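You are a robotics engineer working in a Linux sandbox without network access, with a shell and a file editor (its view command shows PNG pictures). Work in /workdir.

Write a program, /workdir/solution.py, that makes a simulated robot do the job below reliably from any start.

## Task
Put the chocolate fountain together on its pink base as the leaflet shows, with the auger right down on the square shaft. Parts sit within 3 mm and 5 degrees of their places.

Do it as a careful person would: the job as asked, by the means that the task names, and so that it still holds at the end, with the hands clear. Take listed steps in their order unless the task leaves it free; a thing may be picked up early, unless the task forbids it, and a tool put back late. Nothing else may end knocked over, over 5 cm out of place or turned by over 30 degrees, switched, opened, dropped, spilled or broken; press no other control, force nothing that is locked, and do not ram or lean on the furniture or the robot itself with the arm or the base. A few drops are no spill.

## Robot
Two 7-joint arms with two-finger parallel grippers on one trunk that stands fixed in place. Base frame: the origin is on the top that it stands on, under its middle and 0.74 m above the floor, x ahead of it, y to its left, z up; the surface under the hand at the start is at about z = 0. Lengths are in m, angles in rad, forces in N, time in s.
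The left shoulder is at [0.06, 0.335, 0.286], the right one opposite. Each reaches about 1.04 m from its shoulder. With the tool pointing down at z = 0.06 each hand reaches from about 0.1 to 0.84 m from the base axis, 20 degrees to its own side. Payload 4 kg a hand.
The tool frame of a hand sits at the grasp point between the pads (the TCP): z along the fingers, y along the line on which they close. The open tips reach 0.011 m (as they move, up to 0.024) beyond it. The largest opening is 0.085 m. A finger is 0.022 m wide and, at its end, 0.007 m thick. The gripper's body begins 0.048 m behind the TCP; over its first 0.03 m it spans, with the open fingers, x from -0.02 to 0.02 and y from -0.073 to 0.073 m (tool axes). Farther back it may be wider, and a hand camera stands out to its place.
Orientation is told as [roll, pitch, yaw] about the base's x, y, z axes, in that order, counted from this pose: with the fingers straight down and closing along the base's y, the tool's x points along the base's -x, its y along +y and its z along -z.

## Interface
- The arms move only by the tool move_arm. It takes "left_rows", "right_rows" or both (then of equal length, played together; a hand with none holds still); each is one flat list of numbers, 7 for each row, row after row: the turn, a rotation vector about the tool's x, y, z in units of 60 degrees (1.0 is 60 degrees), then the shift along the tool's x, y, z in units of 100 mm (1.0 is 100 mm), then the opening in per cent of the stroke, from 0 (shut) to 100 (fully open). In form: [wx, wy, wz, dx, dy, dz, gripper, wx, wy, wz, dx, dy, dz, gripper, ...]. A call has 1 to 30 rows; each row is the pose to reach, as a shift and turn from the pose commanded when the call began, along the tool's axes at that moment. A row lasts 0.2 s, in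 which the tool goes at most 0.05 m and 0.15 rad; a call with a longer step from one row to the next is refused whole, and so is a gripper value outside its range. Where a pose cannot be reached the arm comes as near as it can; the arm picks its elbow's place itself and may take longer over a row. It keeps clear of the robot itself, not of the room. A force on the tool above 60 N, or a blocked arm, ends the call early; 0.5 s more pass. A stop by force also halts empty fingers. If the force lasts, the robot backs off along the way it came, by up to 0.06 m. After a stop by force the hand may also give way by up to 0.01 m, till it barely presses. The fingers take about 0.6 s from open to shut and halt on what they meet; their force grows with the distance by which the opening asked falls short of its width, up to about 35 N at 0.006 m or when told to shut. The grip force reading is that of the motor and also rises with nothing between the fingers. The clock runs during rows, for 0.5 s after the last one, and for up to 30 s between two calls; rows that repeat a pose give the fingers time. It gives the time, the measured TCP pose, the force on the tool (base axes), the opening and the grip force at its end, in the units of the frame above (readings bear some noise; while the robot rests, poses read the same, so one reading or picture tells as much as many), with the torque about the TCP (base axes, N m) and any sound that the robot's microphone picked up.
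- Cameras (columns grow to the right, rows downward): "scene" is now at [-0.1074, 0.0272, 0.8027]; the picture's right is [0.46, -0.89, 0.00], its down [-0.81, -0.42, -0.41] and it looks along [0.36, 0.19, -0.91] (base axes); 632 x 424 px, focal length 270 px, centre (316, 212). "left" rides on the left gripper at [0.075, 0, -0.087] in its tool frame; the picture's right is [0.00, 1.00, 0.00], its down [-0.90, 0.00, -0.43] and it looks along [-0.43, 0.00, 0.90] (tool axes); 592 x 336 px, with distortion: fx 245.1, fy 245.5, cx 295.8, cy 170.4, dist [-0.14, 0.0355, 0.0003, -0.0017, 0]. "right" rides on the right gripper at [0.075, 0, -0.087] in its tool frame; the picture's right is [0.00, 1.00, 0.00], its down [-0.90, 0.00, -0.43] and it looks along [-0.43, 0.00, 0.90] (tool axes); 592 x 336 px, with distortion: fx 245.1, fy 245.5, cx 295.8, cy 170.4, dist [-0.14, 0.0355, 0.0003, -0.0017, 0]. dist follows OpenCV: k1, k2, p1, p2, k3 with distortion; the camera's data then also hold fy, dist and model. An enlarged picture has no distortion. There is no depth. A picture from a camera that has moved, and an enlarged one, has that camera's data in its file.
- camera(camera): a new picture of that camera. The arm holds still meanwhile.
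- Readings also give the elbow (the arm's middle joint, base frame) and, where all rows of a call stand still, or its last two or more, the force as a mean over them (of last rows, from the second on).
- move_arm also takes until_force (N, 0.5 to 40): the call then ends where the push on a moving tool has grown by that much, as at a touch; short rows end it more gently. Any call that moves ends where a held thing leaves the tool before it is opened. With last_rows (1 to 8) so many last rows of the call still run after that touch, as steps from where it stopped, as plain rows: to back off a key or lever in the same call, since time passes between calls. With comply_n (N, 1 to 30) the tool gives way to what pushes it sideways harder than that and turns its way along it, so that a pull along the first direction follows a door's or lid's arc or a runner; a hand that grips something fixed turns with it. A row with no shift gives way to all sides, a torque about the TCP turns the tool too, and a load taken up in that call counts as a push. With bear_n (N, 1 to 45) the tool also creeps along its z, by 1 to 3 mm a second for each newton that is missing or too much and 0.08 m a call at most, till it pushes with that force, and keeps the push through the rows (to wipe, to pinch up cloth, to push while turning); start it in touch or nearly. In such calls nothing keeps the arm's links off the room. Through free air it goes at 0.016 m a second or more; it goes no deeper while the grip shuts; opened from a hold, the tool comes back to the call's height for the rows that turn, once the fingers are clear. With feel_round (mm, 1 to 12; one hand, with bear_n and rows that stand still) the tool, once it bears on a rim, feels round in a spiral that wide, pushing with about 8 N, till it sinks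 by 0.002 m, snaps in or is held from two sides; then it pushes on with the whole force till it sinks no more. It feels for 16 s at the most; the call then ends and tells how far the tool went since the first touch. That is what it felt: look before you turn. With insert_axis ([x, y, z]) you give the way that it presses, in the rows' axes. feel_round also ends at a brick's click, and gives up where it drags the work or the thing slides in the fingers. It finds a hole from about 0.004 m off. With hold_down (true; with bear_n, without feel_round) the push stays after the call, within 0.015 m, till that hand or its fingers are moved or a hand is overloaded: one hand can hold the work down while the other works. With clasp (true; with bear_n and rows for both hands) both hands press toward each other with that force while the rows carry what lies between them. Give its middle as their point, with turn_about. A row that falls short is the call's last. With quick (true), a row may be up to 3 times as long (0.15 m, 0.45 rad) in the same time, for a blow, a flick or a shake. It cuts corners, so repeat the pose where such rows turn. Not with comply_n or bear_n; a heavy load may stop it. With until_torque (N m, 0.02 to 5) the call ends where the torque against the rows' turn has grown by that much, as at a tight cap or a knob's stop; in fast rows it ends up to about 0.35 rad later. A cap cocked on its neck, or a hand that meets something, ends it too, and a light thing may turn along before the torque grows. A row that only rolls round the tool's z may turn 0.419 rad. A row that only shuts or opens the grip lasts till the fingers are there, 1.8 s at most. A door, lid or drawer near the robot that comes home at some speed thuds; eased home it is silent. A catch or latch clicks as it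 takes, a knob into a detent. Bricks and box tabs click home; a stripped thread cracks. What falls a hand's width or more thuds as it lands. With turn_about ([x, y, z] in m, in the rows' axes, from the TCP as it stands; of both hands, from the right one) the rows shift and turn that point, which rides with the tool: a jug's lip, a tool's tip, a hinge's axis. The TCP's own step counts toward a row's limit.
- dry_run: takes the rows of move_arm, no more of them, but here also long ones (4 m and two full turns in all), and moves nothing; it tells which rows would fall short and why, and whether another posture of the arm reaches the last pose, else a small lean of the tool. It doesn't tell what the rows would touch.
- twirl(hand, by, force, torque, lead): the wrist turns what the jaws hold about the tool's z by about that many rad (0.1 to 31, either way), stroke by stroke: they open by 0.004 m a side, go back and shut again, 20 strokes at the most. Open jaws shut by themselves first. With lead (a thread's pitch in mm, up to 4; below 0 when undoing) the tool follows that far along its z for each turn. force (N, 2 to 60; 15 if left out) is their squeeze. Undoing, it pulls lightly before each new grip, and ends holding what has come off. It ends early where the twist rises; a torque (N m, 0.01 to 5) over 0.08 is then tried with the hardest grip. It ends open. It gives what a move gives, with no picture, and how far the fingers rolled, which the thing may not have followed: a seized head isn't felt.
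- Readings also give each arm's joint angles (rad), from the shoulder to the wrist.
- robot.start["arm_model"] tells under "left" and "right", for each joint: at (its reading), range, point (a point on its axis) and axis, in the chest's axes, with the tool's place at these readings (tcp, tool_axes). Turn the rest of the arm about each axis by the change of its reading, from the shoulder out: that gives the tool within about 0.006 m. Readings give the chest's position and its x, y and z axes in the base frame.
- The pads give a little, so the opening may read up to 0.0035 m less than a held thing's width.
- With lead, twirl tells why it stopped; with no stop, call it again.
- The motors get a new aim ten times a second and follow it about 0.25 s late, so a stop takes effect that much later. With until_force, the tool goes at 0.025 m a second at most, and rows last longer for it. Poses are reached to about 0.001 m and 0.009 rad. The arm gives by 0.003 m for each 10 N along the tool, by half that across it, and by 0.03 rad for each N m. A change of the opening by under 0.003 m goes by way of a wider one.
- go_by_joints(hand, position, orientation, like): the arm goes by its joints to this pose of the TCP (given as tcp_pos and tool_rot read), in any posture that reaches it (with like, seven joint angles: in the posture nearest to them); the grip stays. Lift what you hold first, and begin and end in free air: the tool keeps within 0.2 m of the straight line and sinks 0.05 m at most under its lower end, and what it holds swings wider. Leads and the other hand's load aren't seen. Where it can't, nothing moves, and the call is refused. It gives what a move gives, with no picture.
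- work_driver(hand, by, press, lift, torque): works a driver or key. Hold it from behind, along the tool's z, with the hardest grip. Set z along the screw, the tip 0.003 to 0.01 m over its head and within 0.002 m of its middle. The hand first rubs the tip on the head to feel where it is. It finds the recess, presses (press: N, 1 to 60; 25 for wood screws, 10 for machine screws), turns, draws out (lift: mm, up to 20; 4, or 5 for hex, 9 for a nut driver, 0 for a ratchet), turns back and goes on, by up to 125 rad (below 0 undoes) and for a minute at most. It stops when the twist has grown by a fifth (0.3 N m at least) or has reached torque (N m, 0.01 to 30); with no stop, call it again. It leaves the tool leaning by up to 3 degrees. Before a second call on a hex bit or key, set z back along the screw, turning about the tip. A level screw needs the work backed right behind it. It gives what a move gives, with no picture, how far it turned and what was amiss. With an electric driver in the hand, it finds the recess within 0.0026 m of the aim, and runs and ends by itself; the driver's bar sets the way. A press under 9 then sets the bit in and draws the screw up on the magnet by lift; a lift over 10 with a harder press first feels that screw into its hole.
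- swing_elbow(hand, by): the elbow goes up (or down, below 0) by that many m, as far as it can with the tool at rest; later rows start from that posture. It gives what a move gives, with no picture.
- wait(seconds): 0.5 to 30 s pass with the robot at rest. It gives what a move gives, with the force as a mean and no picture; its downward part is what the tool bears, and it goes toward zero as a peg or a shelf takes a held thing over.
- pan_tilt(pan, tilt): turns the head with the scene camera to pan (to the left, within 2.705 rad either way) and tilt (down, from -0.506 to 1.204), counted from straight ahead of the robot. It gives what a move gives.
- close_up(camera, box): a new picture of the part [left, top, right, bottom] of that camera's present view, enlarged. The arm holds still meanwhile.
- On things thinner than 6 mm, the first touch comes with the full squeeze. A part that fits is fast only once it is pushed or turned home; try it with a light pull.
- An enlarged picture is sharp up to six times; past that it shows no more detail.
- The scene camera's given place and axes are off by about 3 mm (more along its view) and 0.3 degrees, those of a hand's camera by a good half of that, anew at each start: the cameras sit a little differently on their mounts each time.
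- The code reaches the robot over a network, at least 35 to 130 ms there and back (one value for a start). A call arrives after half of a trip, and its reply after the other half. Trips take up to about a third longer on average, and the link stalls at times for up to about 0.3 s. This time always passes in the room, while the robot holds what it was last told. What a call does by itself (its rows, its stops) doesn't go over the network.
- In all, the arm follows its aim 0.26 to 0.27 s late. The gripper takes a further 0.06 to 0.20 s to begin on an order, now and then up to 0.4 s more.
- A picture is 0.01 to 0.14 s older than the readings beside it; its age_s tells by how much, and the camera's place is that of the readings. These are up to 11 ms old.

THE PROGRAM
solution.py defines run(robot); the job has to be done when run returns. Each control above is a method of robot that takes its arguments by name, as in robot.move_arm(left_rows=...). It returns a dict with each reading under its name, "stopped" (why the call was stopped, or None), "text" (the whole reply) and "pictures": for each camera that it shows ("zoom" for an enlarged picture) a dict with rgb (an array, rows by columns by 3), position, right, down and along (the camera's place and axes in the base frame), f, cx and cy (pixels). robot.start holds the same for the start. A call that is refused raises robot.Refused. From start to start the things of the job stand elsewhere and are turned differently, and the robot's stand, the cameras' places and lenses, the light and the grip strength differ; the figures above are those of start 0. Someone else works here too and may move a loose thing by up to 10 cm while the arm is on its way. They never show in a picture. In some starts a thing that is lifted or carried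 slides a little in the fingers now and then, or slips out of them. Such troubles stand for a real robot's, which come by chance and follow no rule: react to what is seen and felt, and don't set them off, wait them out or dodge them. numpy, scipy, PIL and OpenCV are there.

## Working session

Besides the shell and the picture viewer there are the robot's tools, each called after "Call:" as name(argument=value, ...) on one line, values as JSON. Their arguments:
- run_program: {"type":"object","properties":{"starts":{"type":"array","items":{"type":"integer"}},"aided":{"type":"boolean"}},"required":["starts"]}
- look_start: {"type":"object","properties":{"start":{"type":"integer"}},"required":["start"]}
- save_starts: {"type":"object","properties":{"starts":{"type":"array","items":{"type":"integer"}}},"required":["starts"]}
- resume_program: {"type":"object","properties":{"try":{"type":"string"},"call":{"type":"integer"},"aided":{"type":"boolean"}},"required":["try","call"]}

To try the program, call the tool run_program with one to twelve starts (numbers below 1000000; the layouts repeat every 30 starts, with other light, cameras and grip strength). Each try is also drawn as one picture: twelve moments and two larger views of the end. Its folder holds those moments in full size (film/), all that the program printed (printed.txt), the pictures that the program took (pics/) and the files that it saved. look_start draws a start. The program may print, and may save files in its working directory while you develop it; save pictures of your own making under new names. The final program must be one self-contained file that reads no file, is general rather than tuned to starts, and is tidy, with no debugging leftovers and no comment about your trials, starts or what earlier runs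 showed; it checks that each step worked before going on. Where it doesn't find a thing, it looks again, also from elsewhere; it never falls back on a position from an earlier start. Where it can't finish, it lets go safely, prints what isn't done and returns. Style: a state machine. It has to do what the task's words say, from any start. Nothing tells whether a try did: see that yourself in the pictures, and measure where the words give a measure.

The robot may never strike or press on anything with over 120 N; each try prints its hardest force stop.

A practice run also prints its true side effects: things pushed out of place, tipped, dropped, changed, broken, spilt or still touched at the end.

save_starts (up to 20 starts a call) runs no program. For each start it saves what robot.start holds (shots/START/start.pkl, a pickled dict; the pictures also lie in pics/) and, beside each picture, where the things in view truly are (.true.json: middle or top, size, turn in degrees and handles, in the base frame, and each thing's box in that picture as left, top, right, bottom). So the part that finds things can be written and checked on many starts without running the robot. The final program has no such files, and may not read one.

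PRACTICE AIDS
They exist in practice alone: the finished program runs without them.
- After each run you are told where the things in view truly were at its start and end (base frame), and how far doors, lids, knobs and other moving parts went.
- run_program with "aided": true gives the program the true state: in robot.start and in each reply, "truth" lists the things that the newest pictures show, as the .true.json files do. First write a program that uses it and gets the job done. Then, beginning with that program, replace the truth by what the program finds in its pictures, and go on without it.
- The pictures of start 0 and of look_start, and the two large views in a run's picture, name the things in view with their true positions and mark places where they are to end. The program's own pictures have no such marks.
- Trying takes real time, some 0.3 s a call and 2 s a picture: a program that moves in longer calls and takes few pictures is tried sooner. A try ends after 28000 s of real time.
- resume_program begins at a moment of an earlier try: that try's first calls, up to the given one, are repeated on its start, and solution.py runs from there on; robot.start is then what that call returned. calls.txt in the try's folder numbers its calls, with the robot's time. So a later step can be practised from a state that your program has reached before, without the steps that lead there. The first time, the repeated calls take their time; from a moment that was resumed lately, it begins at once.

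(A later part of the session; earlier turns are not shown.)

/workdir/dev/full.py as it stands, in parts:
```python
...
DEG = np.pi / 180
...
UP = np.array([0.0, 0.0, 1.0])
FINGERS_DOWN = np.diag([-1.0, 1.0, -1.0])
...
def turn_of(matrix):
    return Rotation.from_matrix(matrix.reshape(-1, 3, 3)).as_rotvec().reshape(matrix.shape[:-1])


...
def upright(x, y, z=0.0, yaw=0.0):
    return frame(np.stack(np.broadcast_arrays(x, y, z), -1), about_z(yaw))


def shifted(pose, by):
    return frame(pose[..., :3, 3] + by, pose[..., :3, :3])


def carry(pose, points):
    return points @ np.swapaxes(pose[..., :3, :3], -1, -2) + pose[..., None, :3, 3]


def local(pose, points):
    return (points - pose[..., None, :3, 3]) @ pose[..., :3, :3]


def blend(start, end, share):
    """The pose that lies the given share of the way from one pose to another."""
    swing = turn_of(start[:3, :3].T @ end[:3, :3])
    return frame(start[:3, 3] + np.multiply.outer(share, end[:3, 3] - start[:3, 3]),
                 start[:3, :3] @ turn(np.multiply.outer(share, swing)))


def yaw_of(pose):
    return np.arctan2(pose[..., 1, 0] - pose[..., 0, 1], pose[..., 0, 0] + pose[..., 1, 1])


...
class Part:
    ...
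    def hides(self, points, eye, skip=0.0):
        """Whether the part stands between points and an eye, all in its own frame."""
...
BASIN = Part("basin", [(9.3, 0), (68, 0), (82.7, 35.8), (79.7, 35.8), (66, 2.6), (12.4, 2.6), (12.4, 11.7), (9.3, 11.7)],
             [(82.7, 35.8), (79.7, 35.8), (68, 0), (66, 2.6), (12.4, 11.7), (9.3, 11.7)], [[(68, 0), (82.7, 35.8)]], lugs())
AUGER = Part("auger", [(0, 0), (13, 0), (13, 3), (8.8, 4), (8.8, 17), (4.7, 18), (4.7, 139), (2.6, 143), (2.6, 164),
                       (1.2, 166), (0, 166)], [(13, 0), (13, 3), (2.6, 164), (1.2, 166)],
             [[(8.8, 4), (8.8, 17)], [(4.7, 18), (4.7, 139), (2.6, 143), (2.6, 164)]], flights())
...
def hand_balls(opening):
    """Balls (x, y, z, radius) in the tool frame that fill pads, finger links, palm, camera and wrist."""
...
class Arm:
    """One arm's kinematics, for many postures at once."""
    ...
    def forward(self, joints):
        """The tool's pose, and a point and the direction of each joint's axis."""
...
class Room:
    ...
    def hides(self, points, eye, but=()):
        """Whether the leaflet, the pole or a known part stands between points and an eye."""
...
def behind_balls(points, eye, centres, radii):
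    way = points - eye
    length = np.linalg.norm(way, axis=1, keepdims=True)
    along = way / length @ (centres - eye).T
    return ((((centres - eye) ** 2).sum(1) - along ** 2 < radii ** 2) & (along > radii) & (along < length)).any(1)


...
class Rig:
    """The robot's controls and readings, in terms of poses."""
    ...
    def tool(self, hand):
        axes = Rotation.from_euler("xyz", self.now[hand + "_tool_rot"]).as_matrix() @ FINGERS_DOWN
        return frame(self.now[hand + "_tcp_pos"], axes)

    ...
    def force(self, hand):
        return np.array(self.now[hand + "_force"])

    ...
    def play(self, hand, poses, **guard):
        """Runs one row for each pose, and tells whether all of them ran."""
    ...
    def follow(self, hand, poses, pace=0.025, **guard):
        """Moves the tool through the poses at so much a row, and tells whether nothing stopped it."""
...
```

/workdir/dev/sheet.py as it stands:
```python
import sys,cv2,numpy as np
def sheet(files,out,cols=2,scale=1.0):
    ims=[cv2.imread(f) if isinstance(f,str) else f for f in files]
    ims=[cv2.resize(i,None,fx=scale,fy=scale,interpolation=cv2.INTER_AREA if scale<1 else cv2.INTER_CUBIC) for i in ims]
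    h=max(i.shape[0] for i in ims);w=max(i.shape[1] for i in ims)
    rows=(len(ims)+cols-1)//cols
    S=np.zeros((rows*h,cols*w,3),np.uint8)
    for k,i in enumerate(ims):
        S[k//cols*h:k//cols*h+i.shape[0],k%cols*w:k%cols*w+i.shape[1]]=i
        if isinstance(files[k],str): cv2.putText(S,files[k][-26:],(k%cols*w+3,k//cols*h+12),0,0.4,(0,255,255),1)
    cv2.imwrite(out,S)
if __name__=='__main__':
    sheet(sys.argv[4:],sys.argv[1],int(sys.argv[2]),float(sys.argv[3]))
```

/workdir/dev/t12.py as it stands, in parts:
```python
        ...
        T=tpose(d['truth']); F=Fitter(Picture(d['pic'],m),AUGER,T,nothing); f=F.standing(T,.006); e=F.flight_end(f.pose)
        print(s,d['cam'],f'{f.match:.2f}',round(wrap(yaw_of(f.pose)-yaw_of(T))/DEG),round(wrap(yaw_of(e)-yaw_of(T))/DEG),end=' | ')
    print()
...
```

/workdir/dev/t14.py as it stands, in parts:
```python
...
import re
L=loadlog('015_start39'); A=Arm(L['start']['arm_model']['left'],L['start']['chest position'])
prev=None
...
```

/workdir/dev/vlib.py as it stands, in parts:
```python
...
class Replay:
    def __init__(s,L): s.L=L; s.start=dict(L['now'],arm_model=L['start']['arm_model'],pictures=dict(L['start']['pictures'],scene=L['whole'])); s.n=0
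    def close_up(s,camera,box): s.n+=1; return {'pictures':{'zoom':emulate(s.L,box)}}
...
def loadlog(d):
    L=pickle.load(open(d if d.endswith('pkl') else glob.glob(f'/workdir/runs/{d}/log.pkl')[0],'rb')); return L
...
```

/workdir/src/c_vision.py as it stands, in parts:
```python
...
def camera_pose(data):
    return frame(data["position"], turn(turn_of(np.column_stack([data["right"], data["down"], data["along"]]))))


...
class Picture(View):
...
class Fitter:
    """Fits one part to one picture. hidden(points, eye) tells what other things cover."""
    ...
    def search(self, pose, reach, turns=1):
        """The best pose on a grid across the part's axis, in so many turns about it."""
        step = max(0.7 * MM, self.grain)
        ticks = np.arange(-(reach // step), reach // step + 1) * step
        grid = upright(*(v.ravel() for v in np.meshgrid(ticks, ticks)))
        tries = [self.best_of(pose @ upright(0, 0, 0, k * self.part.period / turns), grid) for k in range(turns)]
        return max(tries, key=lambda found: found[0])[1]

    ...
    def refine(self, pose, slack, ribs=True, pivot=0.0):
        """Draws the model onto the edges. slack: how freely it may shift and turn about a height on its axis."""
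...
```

```bash
cd /workdir && cat > dev/t15.py <<'E'
from vlib import *
np.set_printoptions(precision=2)
L=loadlog('015_start39'); A=Arm(L['start']['arm_model']['left'],L['start']['chest position']); D=loadlog('018_start39'); m=L['pics'][39]['mount']
print(repr(D[3]['pic']['position'].tolist()),D[3]['pic']['right'].tolist())
lens=np.linalg.inv(D[0]['read'])@camera_pose(D[0]['pic']); B=upright(.1765,-.1402,.0564,103*DEG); out=[]
for d in D:
    P=Picture(d['pic'],m); T=d['read']; bl=hand_balls(.026); au=T@np.linalg.inv(np.linalg.inv(upright(.1765,-.1402,.12))@D[0]['cmd'])
    hid=lambda p,e: behind_balls(p,e,carry(T,bl[:,:3]),bl[:,3])|AUGER.hides(local(au,p),local(au,e)[0])
    F=Fitter(P,BASIN,B,hid); f=F.refine(F.search(B,.003),(.01,.01,0,0,0,0))
    rel=np.linalg.inv(camera_pose(d['pic']))@f.pose; row=[]
    for S in (d['cmd']@lens,d['read']@lens,camera_pose(d['pic']),A.forward(d['q'])[0]@lens):
        X=S@rel; w=X[:3,3]-S[:3,3]; row.append((S[:3,3]+w*(.0564-S[2,3])/w[2])[:2]*1000)
    out.append(row)
    e=lambda S: np.r_[(S-d['cmd'])[:3,3],turn_of(S[:3,:3]@d['cmd'][:3,:3].T)]*1000
    print(f'{f.match:.2f}','read',e(T).round(1),'cam',e(camera_pose(d['pic'])@np.linalg.inv(lens)).round(1))
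out=np.array(out); out-=out.mean(0)
print('cmd/read/cam/fk'); print(out.reshape(-1,8).round(1)); print(out[:10].std(0).ravel(),out[10:].std(0).ravel())
E
python dev/t15.py
```

```text
[0.1339, -0.1597, 0.3499] [-0.3762, 0.9265, 0.0146]
0.69 read [-0.3  0.3  0.5  0.   0.   0. ] cam [-0.3  0.3  0.5 -0.   0.  -0. ]
0.68 read [-0.1 -0.2  0.4  1.8  0.7 -0.5] cam [-0.2 -0.1  0.6 -0.1  0.6  0.2]
0.69 read [ 0.   0.3  0.  -0.8  1.9  0. ] cam [-0.2  0.3  0.5 -0.3  0.6  0.2]
0.68 read [ 0.  -0.2  0.   1.8  0.7 -0.5] cam [-0.2 -0.2  0.5 -0.1  0.6  0. ]
0.68 read [ 0.   0.3  0.1 -0.8  1.9  0. ] cam [-0.3  0.5  0.2 -0.4  0.6  0.3]
0.66 read [ 0.  -0.2  0.1  1.8  0.7 -0.5] cam [-0.4 -0.   0.1 -0.2  0.5  0.2]
0.67 read [0.1 0.2 0.1 0.  0.  0. ] cam [-0.3  0.6 -0.  -0.1  0.7  0.2]
0.67 read [ 0.1 -0.3  0.1  1.8  0.7 -0.5] cam [-0.3  0.1 -0.   0.2  0.7  0.1]
0.65 read [ 0.   0.5 -0.1  1.8  0.7 -0.5] cam [-0.1  0.6  0.1 -0.2  0.6  0.5]
0.64 read [ 0.   0.  -0.1  1.8  0.7 -0.5] cam [-0.1  0.1  0.1 -0.1  0.6  0.4]
0.67 read [ 0.8  0.5 -0.2  1.1 -0.7 -2.8] cam [ 0.2  0.5  0.1 -0.4 -2.  -2.2]
0.63 read [ 0.5  0.6 -0.5 -2.1 -1.3 -2.5] cam [ 0.1  0.4 -0.5 -3.  -2.1 -1.3]
0.67 read [ 0.3  1.1  0.1  1.1  2.1 -9.7] cam [ 0.5  0.8  0.2  0.3 -0.9 -8.5]
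0.66 read [ 0.8  1.1  0.2  4.6 -2.5 -6.1] cam [ 0.5  0.8  0.4  4.3 -3.  -5.2]
0.66 read [ 0.3  0.7 -0.8  2.4 -0.6 -7.3] cam [ 0.1  0.8 -0.8  1.8 -1.1 -7.2]
0.68 read [-0.1 -0.2 -0.3 -0.3 -4.9 -5.5] cam [-0.6  0.1  0.  -1.4 -5.1 -4.2]
0.66 read [ 0.4 -1.   0.  -1.9 -3.4 -8.4] cam [ 0.1 -0.6  0.4 -1.4 -4.3 -8.3]
0.67 read [-0.2 -0.7 -0.4  3.4  2.9 -6.8] cam [-0.1 -0.4 -0.1  2.   2.8 -5.2]
0.65 read [ 0.1 -0.7 -0.5  3.4  0.8 -4.6] cam [-0.3 -0.3 -0.1  2.3  0.1 -3.3]
0.68 read [ 0.1  0.1 -0.1  3.1 -1.2 -6.6] cam [-0.   0.3 -0.1  2.9 -3.4 -5.5]
0.67 read [-0.8 -0.6  0.2  1.5 -3.4 -6.3] cam [-0.7 -0.6 -0.3  2.7 -3.9 -4.8]
0.66 read [ 0.3 -0.3 -0.8  0.5  4.  -5.4] cam [ 0.1 -0.2 -0.5 -0.3  2.8 -5. ]
0.64 read [-0.2 -0.2 -0.6  0.2  0.  -3.6] cam [-0.4 -0.1 -0.5 -0.2 -0.6 -2.7]
0.67 read [-0.2 -0.1 -0.6  1.2 -4.7 -7.2] cam [-0.  -0.2 -0.8  1.7 -4.4 -5.3]
0.68 read [ 0.2 -0.6 -0.5  3.6  0.4 -4. ] cam [ 0.4 -0.4 -0.5  2.5 -1.5 -1.9]
0.66 read [ 0.2 -0.5 -0.1  1.6  0.4 -6.7] cam [ 0.5 -0.2 -0.1  1.6  0.8 -5.7]
cmd/read/cam/fk
[[ 0.3 -0.2 -0.  -0.2  0.  -0.1  0.8  0.2]
 [ 0.2  0.2 -0.   0.1 -0.  -0.1  0.8  0.1]
 [ 0.2 -0.2 -0.2 -0.3 -0.  -0.2 -0.1 -0.4]
 [ 0.3  0.2  0.1  0.1 -0.  -0.2 -0.5 -0.5]
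 [ 0.3 -0.2 -0.1 -0.3 -0.1 -0.   0.5 -0.3]
 [ 0.4  0.3  0.2  0.2 -0.2  0.   0.5 -0.3]
 [ 0.4 -0.2  0.4 -0.2 -0.1  0.2  0.8 -0.2]
 [ 0.4  0.3  0.3  0.1 -0.1  0.2 -0.2 -0.4]
 [ 0.3 -0.2  0.1  0.4  0.1  0.1  0.4  0.3]
 [ 0.3  0.3  0.1  0.4  0.1  0.2  0.7 -0.3]
 [-0.7 -0.6  0.1 -0.1 -0.1 -0.3 -0.3 -0. ]
 [-0.5  0.1  0.1  0.  -0.1 -0.3  0.1  0.4]
 [-0.1 -1.1 -0.4  0.2  0.5 -0.3 -0.2 -0.1]
 [-1.1 -1.7  0.   0.  -0.1 -0.2 -1.7  0.5]
 [-0.3 -0.9 -0.1  0.  -0.2  0.1 -0.4  0.3]
 [-0.4  0.5  0.3  0.1 -0.1  0.2  0.5 -0.4]
 [-1.1  1.1 -0.2 -0.3 -0.2  0.1  0.6 -0. ]
 [ 0.8  0.4 -0.1  0.   0.   0.2 -0.5  0.2]
 [ 0.2  0.1 -0.  -0.2 -0.1 -0.  -0.8  0.2]
 [-0.3 -0.6 -0.1 -0.1  0.1  0.1 -0.3  0.3]
 [ 0.2  0.5 -0.  -0.   0.2  0.2  0.3 -0.1]
 [ 0.4  0.7 -0.3  0.1 -0.2  0.1 -0.7  0.1]
 [ 0.6  0.4  0.2 -0.   0.1 -0.  -0.4  0.1]
 [-0.3 -0.   0.2 -0.2  0.3 -0.1  0.8 -0.1]
 [-0.1  0.3 -0.1  0.2  0.4  0.1 -0.4  0.2]
 [-0.3  0.4 -0.4  0.  -0.1  0.4 -0.2  0.4]]
[0.05 0.24 0.17 0.25 0.08 0.15 0.44 0.27] [0.52 0.73 0.19 0.14 0.22 0.21 0.59 0.23]
```

```bash
cd /workdir && cat > dev/t16.py <<'E'
from vlib import *
np.set_printoptions(precision=2)
D=loadlog('018_start39')
for d in D[8:]:
    T=d['read']; R=Rotation.from_matrix(T[:3,:3]@FINGERS_DOWN); C=Rotation.from_matrix(d['cmd'][:3,:3]@FINGERS_DOWN)
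    print(T[:3,3]*1000,d['cmd'][:3,3]*1000,R.as_euler('xyz',degrees=True),C.as_euler('xyz',degrees=True),R.as_rotvec()/DEG)
T=np.array([d['read'] for d in D[9:]])
def best(v,name,steps):
    s=np.abs(np.exp(2j*np.pi*v[None]/steps[:,None,None]).mean(1)); k=s.mean(1).argmax(); print(name,steps[k].round(4),s[k],np.angle(np.exp(2j*np.pi*v/steps[k]).mean(0))/2/np.pi)
best(T[:,:3,3]*1000,'pos',np.arange(.6,2.5,.002))
for nm,M in (('rel',T[:,:3,:3]@FINGERS_DOWN),('abs',T[:,:3,:3]),('relT',FINGERS_DOWN@T[:,:3,:3])):
    R=Rotation.from_matrix(M)
    for s in ('xyz','zyx','XYZ','xzy','yxz'): best(R.as_euler(s,degrees=True),nm+s,np.arange(.3,1.3,.001))
    best(R.as_rotvec()/DEG,nm+'rv',np.arange(.3,1.3,.001)); best(R.as_quat()*100,nm+'q',np.arange(.2,1.3,.001))
E
python dev/t16.py
```

```text
[ 182.6 -135.2  246.4] [ 182.6 -135.7  246.5] [ 0.92 13.87 22.29] [ 0.8  13.87 22.29] [-1.8  13.87 22.07]
[ 182.6 -135.2  246.4] [ 182.6 -135.2  246.5] [ 0.92 13.87 22.29] [ 0.8  13.87 22.29] [-1.8  13.87 22.07]
[ 182.1 -140.5  242.7] [ 181.35 -141.01  242.94] [ 0.52 12.89 21.49] [ 0.47 12.95 21.64] [-1.91 12.84 21.34]
[ 174.9 -136.4  252.1] [ 174.39 -136.99  252.55] [ 2.81 12.78 22.  ] [ 2.95 12.8  22.18] [ 0.31 13.15 21.59]
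[ 197.6 -134.1  250.5] [ 197.32 -135.2   250.4 ] [ 2.29 13.01 22.29] [ 2.18 12.92 22.82] [-0.28 13.28 21.93]
[ 179.  -133.7  248.1] [ 178.2  -134.75  247.93] [-1.49 12.49 21.37] [-1.69 12.72 21.68] [-3.8  12.07 21.45]
[ 178.8 -140.1  251.3] [ 178.53 -140.83  252.14] [ 2.41 13.01 21.49] [ 2.29 13.09 21.88] [-0.07 13.3  21.12]
[ 188.6 -138.8  245.7] [ 188.73 -138.56  245.96] [-0.4  13.98 21.31] [-0.28 14.24 21.66] [-2.99 13.74 21.26]
[ 185.7 -140.3  241. ] [ 185.35 -139.34  240.98] [-2.52 11.52 19.14] [-2.35 11.67 19.65] [-4.41 10.99 19.32]
[ 173.  -139.2  246.6] [ 173.22 -138.45  246.96] [ 0.69 16.5  18.51] [ 0.44 16.41 18.83] [-1.99 16.47 18.28]
[ 169.5 -137.2  246.6] [ 169.43 -136.54  247.12] [ 2.81 13.87 20.91] [ 2.6  13.89 21.13] [ 0.23 14.22 20.47]
[ 188.2 -134.8  242.1] [ 188.07 -134.86  242.18] [ 0.   11.69 23.09] [-0.14 11.82 23.44] [-2.36 11.53 23.01]
[ 184.4 -146.7  235.8] [ 185.22 -146.05  235.65] [ 1.78 14.21 22.4 ] [ 1.77 14.42 22.76] [-1.03 14.37 22.07]
[ 170.5 -136.5  244.4] [ 170.22 -136.15  245.2 ] [ 4.41 14.21 20.8 ] [ 4.3  14.01 21.08] [ 1.76 14.84 20.13]
[ 175.9 -146.4  236.7] [ 176.1  -146.2   237.28] [ 2.69 12.78 20.4 ] [ 2.68 12.78 20.6 ] [ 0.38 13.11 20.01]
[ 177.4 -128.9  245. ] [ 177.56 -128.77  245.64] [ 2.29 12.89 23.78] [ 2.34 13.17 24.2 ] [-0.43 13.18 23.42]
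[ 187.5 -134.2  240.8] [ 187.27 -133.64  241.33] [-1.89 12.49 19.14] [-2.1  12.54 19.32] [-3.95 12.06 19.27]
[ 181.4 -130.6  248.6] [ 181.19 -130.11  248.74] [ 1.72 14.32 20.11] [ 1.62 14.33 20.47] [-0.82 14.47 19.79]
pos 0.772 [0.44 0.29 0.49] [-0.2   0.18  0.43]
relxyz 0.462 [0.39 0.43 0.41] [-0.05 -0.04  0.33]
relzyx 0.935 [0.27 0.66 0.07] [ 0.42 -0.15  0.15]
relXYZ 0.935 [0.07 0.66 0.27] [ 0.15 -0.15  0.42]
relxzy 1.299 [0.37 0.17 0.44] [ 0.29 -0.42 -0.41]
relyxz 0.447 [0.52 0.35 0.29] [-0.05 -0.02 -0.07]
relrv 0.534 [0.35 0.52 0.29] [-0.48 -0.26  0.18]
relq 0.461 [0.37 0.52 0.29 0.29] [-0.49 -0.19  0.3  -0.26]
absxyz 0.458 [0.38 0.46 0.39] [ 0.03 -0.21 -0.29]
abszyx 0.935 [0.27 0.66 0.07] [ 0.1   0.15 -0.34]
absXYZ 0.935 [0.07 0.66 0.27] [-0.34  0.15  0.1 ]
absxzy 1.299 [0.37 0.17 0.44] [-0.29  0.42  0.02]
absyxz 0.447 [0.52 0.35 0.29] [ 0.27 -0.02 -0.07]
absrv 0.568 [0.51 0.45 0.09] [ 0.18 -0.37  0.08]
absq 0.461 [0.29 0.29 0.37 0.52] [-0.3  -0.26 -0.49  0.19]
relTxyz 0.462 [0.39 0.43 0.41] [ 0.05 -0.04 -0.33]
relTzyx 0.935 [0.27 0.66 0.07] [-0.42 -0.15 -0.15]
relTXYZ 0.935 [0.07 0.66 0.27] [-0.15 -0.15 -0.42]
relTxzy 1.299 [0.37 0.17 0.44] [-0.29  0.42 -0.41]
relTyxz 0.447 [0.52 0.35 0.29] [-0.05  0.02  0.07]
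relTrv 0.534 [0.35 0.52 0.29] [ 0.48 -0.26 -0.18]
relTq 0.461 [0.37 0.52 0.29 0.29] [ 0.49 -0.19 -0.3  -0.26]
```

```bash
cd /workdir && cat > dev/t16.py <<'E'
from vlib import *
np.set_printoptions(precision=2)
D=loadlog('018_start39'); lens=np.linalg.inv(D[0]['read'])@camera_pose(D[0]['pic'])
T=[blend(camera_pose(d['pic'])@np.linalg.inv(lens),d['read'],.5) for d in D]; V=[]
for a,b,c,d in zip(T,T[1:],D,D[1:]):
    S=np.linalg.inv(a)@b; C=np.linalg.inv(c['cmd'])@d['cmd']; V.append(np.r_[S[:3,3]*1000,turn_of(S[:3,:3])/DEG])
    print(V[-1][:3],C[:3,3]*1000,V[-1][3:],turn_of(C[:3,:3])/DEG)
V=np.array(V[9:])
def best(v,name,steps):
    s=np.cos(2*np.pi*v[None]/steps[:,None,None]).mean(1); k=s.mean(1).argmax(); print(name,steps[k].round(4),s[k])
best(V[:,:3],'pos',np.arange(.6,2.5,.002)); best(V[:,3:],'rot',np.arange(.3,1.3,.002))
E
python dev/t16.py
```

```text
[-0.17 -0.02 -0.03] [-0.18  0.46 -0.04] [-0.06  0.02 -0.  ] [-0.  0. -0.]
[-0.45  0.85  0.16] [-0.18  0.46 -0.04] [0.06 0.06 0.  ] [-0.  0. -0.]
[-0.01  0.01 -0.01] [-0.18  0.46 -0.04] [-0.06 -0.06  0.  ] [-0.  0. -0.]
[-0.38  1.03  0.03] [-0.18  0.46 -0.04] [ 0.06  0.06 -0.01] [-0.  0. -0.]
[0.03 0.02 0.05] [-0.18  0.46 -0.04] [-0.06 -0.06  0.  ] [-0.  0. -0.]
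[-0.46  0.9  -0.05] [-0.18  0.46 -0.04] [ 0.05  0.   -0.  ] [-0.  0. -0.]
[-0.01  0.01 -0.  ] [-0.18  0.46 -0.04] [-0.06 -0.    0.  ] [-0.  0. -0.]
[-0.48  1.04 -0.05] [-0.18  0.46 -0.04] [ 0.01  0.   -0.01] [-0.  0. -0.]
[-0.  0. -0.] [-0.18  0.46 -0.04] [-0. -0.  0.] [-0.  0. -0.]
[ 1.74 -4.74  4.08] [ 2.41 -4.96  4.19] [ 0.22 -1.02  0.78] [ 0.18 -0.92  0.62]
[ 7.09  6.38 -7.76] [ 7.01  6.37 -8.2 ] [-2.2  -0.09 -0.53] [-2.36 -0.14 -0.53]
[-21.95  -6.39  -3.73] [-21.84  -6.85  -3.11] [ 0.6   0.18 -0.27] [ 0.91  0.15 -0.62]
[16.31  7.34  6.43] [16.46  7.58  6.6 ] [ 3.54 -0.46  0.89] [ 3.62 -0.2   1.12]
[ 3.05 -5.81 -2.37] [ 2.82 -5.87 -3.51] [-3.87  0.52 -0.08] [-3.93  0.37 -0.19]
[-10.5   -2.35   3.13] [-11.44  -1.84   3.61] [2.79 0.99 0.15] [2.52 1.14 0.23]
[ 1.9  -0.35  5.26] [2.1  0.55 5.66] [ 1.6  -2.44  2.21] [ 1.62 -2.53  2.02]
[12.36  5.03 -3.35] [12.1   4.76 -3.8 ] [-3.3   5.03  0.5 ] [-2.98  4.76  0.72]
[2.79 3.04 0.78] [2.89 3.03 0.71] [-1.49 -2.58 -2.39] [-1.56 -2.46 -2.29]
[-18.97  -4.52  -0.05] [-18.65  -5.17   0.24] [ 3.28 -2.17 -2.18] [ 3.25 -2.02 -2.3 ]
[ 6.58 -9.6   8.01] [ 5.57 -9.12  7.86] [-1.98  2.54  0.69] [-2.06  2.59  0.7 ]
[11.02 15.03 -5.97] [12.07 15.13 -6.29] [-2.98 -0.08  1.6 ] [-2.94 -0.5   1.6 ]
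[ -3.39 -11.7    6.33] [ -3.73 -12.     6.34] [ 1.61 -1.44  0.28] [ 1.5  -1.26  0.39]
[-5.67 16.2  -8.97] [-5.47 16.25 -9.06] [ 1.13  0.27 -3.32] [ 1.15  0.54 -3.48]
[-7.86 -8.95  2.07] [-7.66 -8.53  2.29] [ 3.23 -0.46  4.54] [ 3.35 -0.64  4.75]
[ 6.05  5.24 -6.82] [ 6.07  5.12 -6.43] [-3.44  1.88 -0.93] [-3.46  1.79 -1.12]
pos 0.65 [0.36 0.24 0.21]
rot 0.554 [0.34 0.01 0.12]
```

```bash
cd /workdir && cat > dev/e8.py <<'E'
import pickle
np.set_printoptions(precision=2,suppress=True,linewidth=200)
def run(robot):
    rig=Rig.__new__(Rig); rig.robot=robot; rig.now=dict(robot.start); rig.grips={'left':0.,'right':100.}
    h='left'; T0=rig.tool(h); P=upright(.1765,-.1402,.091,0); g=np.linalg.inv(P)@T0; out=open('log.txt','w')
    load=lambda: rig.tool(h)@np.linalg.inv(g)
    def rep(tag): T=load(); print(tag,f"t{rig.now['time']:.1f}",T[:3,3]*1000,f'{yaw_of(T)/DEG:.1f}',rig.force(h),rig.now[h+'_torque'],[l for l in rig.now['text'].split('\n') if not l.startswith(('left','right','time','chest','head'))],file=out)
    def down(z,dx=0,dy=0,**k):
        d=(np.array([.1765+dx,-.1402+dy,z])-load()[:3,3]).round(3); return rig.follow(h,[shifted(rig.tool(h),d)],.0012,**k)
    def spun(a): L=load(); return L@upright(0,0,0,a*DEG)@g
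    for a0,step,dx,dy in ((-80,2,0,0),(15,-3,.001,0),(-80,3,0,-.001),(15,-2,-.001,.001)):
        down(.088); rig.follow(h,[spun(a0-yaw_of(load())/DEG)]); down(.087,dx,dy); down(.075,dx,dy,until_force=3); rep('touch')
        try: rig.play(h,[spun(step*k) for k in range(1,31)],bear_n=4,until_torque=.12,insert_axis=(rig.tool(h)[:3,:3].T@-UP).tolist()); rep('bear')
        except robot.Refused as e: print(e,file=out); break
        rig.follow(h,[spun(-np.sign(step)*7)]); rep('back')
        down(.06,dx,dy,until_force=4); rep('seat')
E
cat dev/full.py dev/e8.py > solution.py
```

```text
(no output)
```

Call:
resume_program(try="015_start39", call=134)

```text
start 39: the program ran to its end; ended at 344 s after 28 calls; force stops 0; side effects: cf auger is still touched; picture: runs/019_start39/film.png
truly, at the start (base frame, m): fountain base middle [0.178, -0.139, 0.042], turned 120.0 degrees; fountain basin middle [0.181, 0.151, 0.018], turned 54.0 degrees; fountain auger middle [0.307, 0.395, 0.083], turned -73.0 degrees; fountain tower middle [0.217, 0.341, 0.078], turned 45.0 degrees; large fountain tier middle [0.361, -0.152, 0.018], turned -83.0 degrees; middle fountain tier middle [0.444, -0.309, 0.016], turned 70.0 degrees; small fountain tier middle [0.316, -0.464, 0.015], turned -56.0 degrees; fountain crown middle [0.4, 0.274, 0.014], turned -81.0 degrees; auger stabiliser middle [0.358, 0.051, 0.017], turned -59.0 degrees; leaflet middle [0.571, -0.002, 0.133], turned -89.0 degrees
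truly, at the end (base frame, m): fountain base middle [0.178, -0.139, 0.042], turned 120.0 degrees; fountain basin middle [0.178, -0.14, 0.074], turned 103.0 degrees; fountain auger middle [0.178, -0.141, 0.152], turned -153.0 degrees; fountain tower middle [0.217, 0.341, 0.078], turned 45.0 degrees; large fountain tier middle [0.361, -0.152, 0.018], turned -83.0 degrees; middle fountain tier middle [0.444, -0.309, 0.016], turned 70.0 degrees; small fountain tier middle [0.316, -0.464, 0.015], turned -56.0 degrees; fountain crown middle [0.4, 0.274, 0.014], turned -81.0 degrees; auger stabiliser middle [0.358, 0.051, 0.017], turned -59.0 degrees; leaflet middle [0.571, -0.002, 0.133], turned -89.0 degrees
```

```bash
cd /workdir && cut -c1-330 runs/019*/log.txt
```

```text
touch t284.8 [ 175.98 -140.68   85.12] -80.1 [-0.5  0.4  0.7] [0.05, 0.01, 0.0] ["stopped in row 3 (left hand): the force on the tool changed by as much as was asked; the commanded pose now lies on the row's line, as far along as the tool got"]
bear t291.4 [ 175.6  -139.49   81.44] -20.3 [-0.8  1.6  2.8] [0.31, 0.21, 0.0] []
back t292.2 [ 175.6  -139.15   81.06] -27.1 [-2.2  2.3  1.9] [0.33, 0.21, 0.01] []
seat t295.3 [ 176.23 -139.01   70.29] -27.1 [-0.5  1.6  1. ] [0.21, 0.01, 0.03] ["stopped in row 12 (left hand): the force on the tool changed by as much as was asked; the commanded pose now lies on the row's line, as far along as the tool got"]
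touch t303.8 [ 177.22 -140.64   82.8 ] 14.9 [-0.1  0.9 -0.2] [0.11, 0.0, 0.02] ["stopped in row 7 (left hand): the force on the tool changed by as much as was asked; the commanded pose now lies on the row's line, as far along as the tool got"]
bear t308.3 [ 177.12 -138.88   78.67] -39.1 [-0.7 -0.5  1.6] [0.06, -0.05, 0.12] ['stopped in row 20 (left hand): the torque grew by the amount asked; the commanded pose is now the measured one']
back t309.0 [ 176.91 -138.85   78.45] -32.5 [ 0.2 -0.3 -0.5] [-0.11, -0.03, 0.02] []
seat t311.7 [ 176.94 -139.     70.19] -32.1 [-1.5  1.1  1. ] [0.11, 0.1, -0.02] ["stopped in row 11 (left hand): the force on the tool changed by as much as was asked; the commanded pose now lies on the row's line, as far along as the tool got"]
touch t320.1 [ 176.36 -140.87   84.71] -80.1 [ 0.1 -1.   0.8] [0.01, -0.01, 0.02] ["stopped in row 5 (left hand): the force on the tool changed by as much as was asked; the commanded pose now lies on the row's line, as far along as the tool got"]
bear t327.5 [ 177.14 -139.97   81.98] 9.9 [0.9 1.9 3.8] [0.35, -0.12, -0.04] []
back t328.3 [ 177.02 -140.04   81.82] 3.3 [1.5 2.4 5.2] [0.34, -0.07, -0.05] []
seat t329.7 [ 176.78 -140.1    81.91] 2.9 [0.  1.  0.2] [0.14, -0.04, 0.01] ["stopped in row 4 (left hand): the force on the tool changed by as much as was asked; the commanded pose now lies on the row's line, as far along as the tool got"]
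touch t335.5 [ 176.82 -139.89   82.48] 15.1 [ 0.9 -0.3 -0.5] [-0.03, -0.05, -0.01] ["stopped in row 7 (left hand): the force on the tool changed by as much as was asked; the commanded pose now lies on the row's line, as far along as the tool got"]
bear t341.7 [ 176.63 -138.62   70.1 ] -38.1 [0.2 0.9 0. ] [-0.03, -0.08, 0.06] ['stopped in row 28 (left hand): the torque grew by the amount asked; the commanded pose is now the measured one']
back t342.5 [ 176.11 -138.78   70.21] -31.0 [ 0.  -0.2  0. ] [0.01, 0.02, -0.01] []
seat t343.7 [ 176.21 -138.98   70.11] -31.0 [-0.3 -0.7  0.5] [0.0, -0.02, -0.05] ["stopped in row 3 (left hand): the force on the tool changed by as much as was asked; the commanded pose now lies on the row's line, as far along as the tool got"]
```

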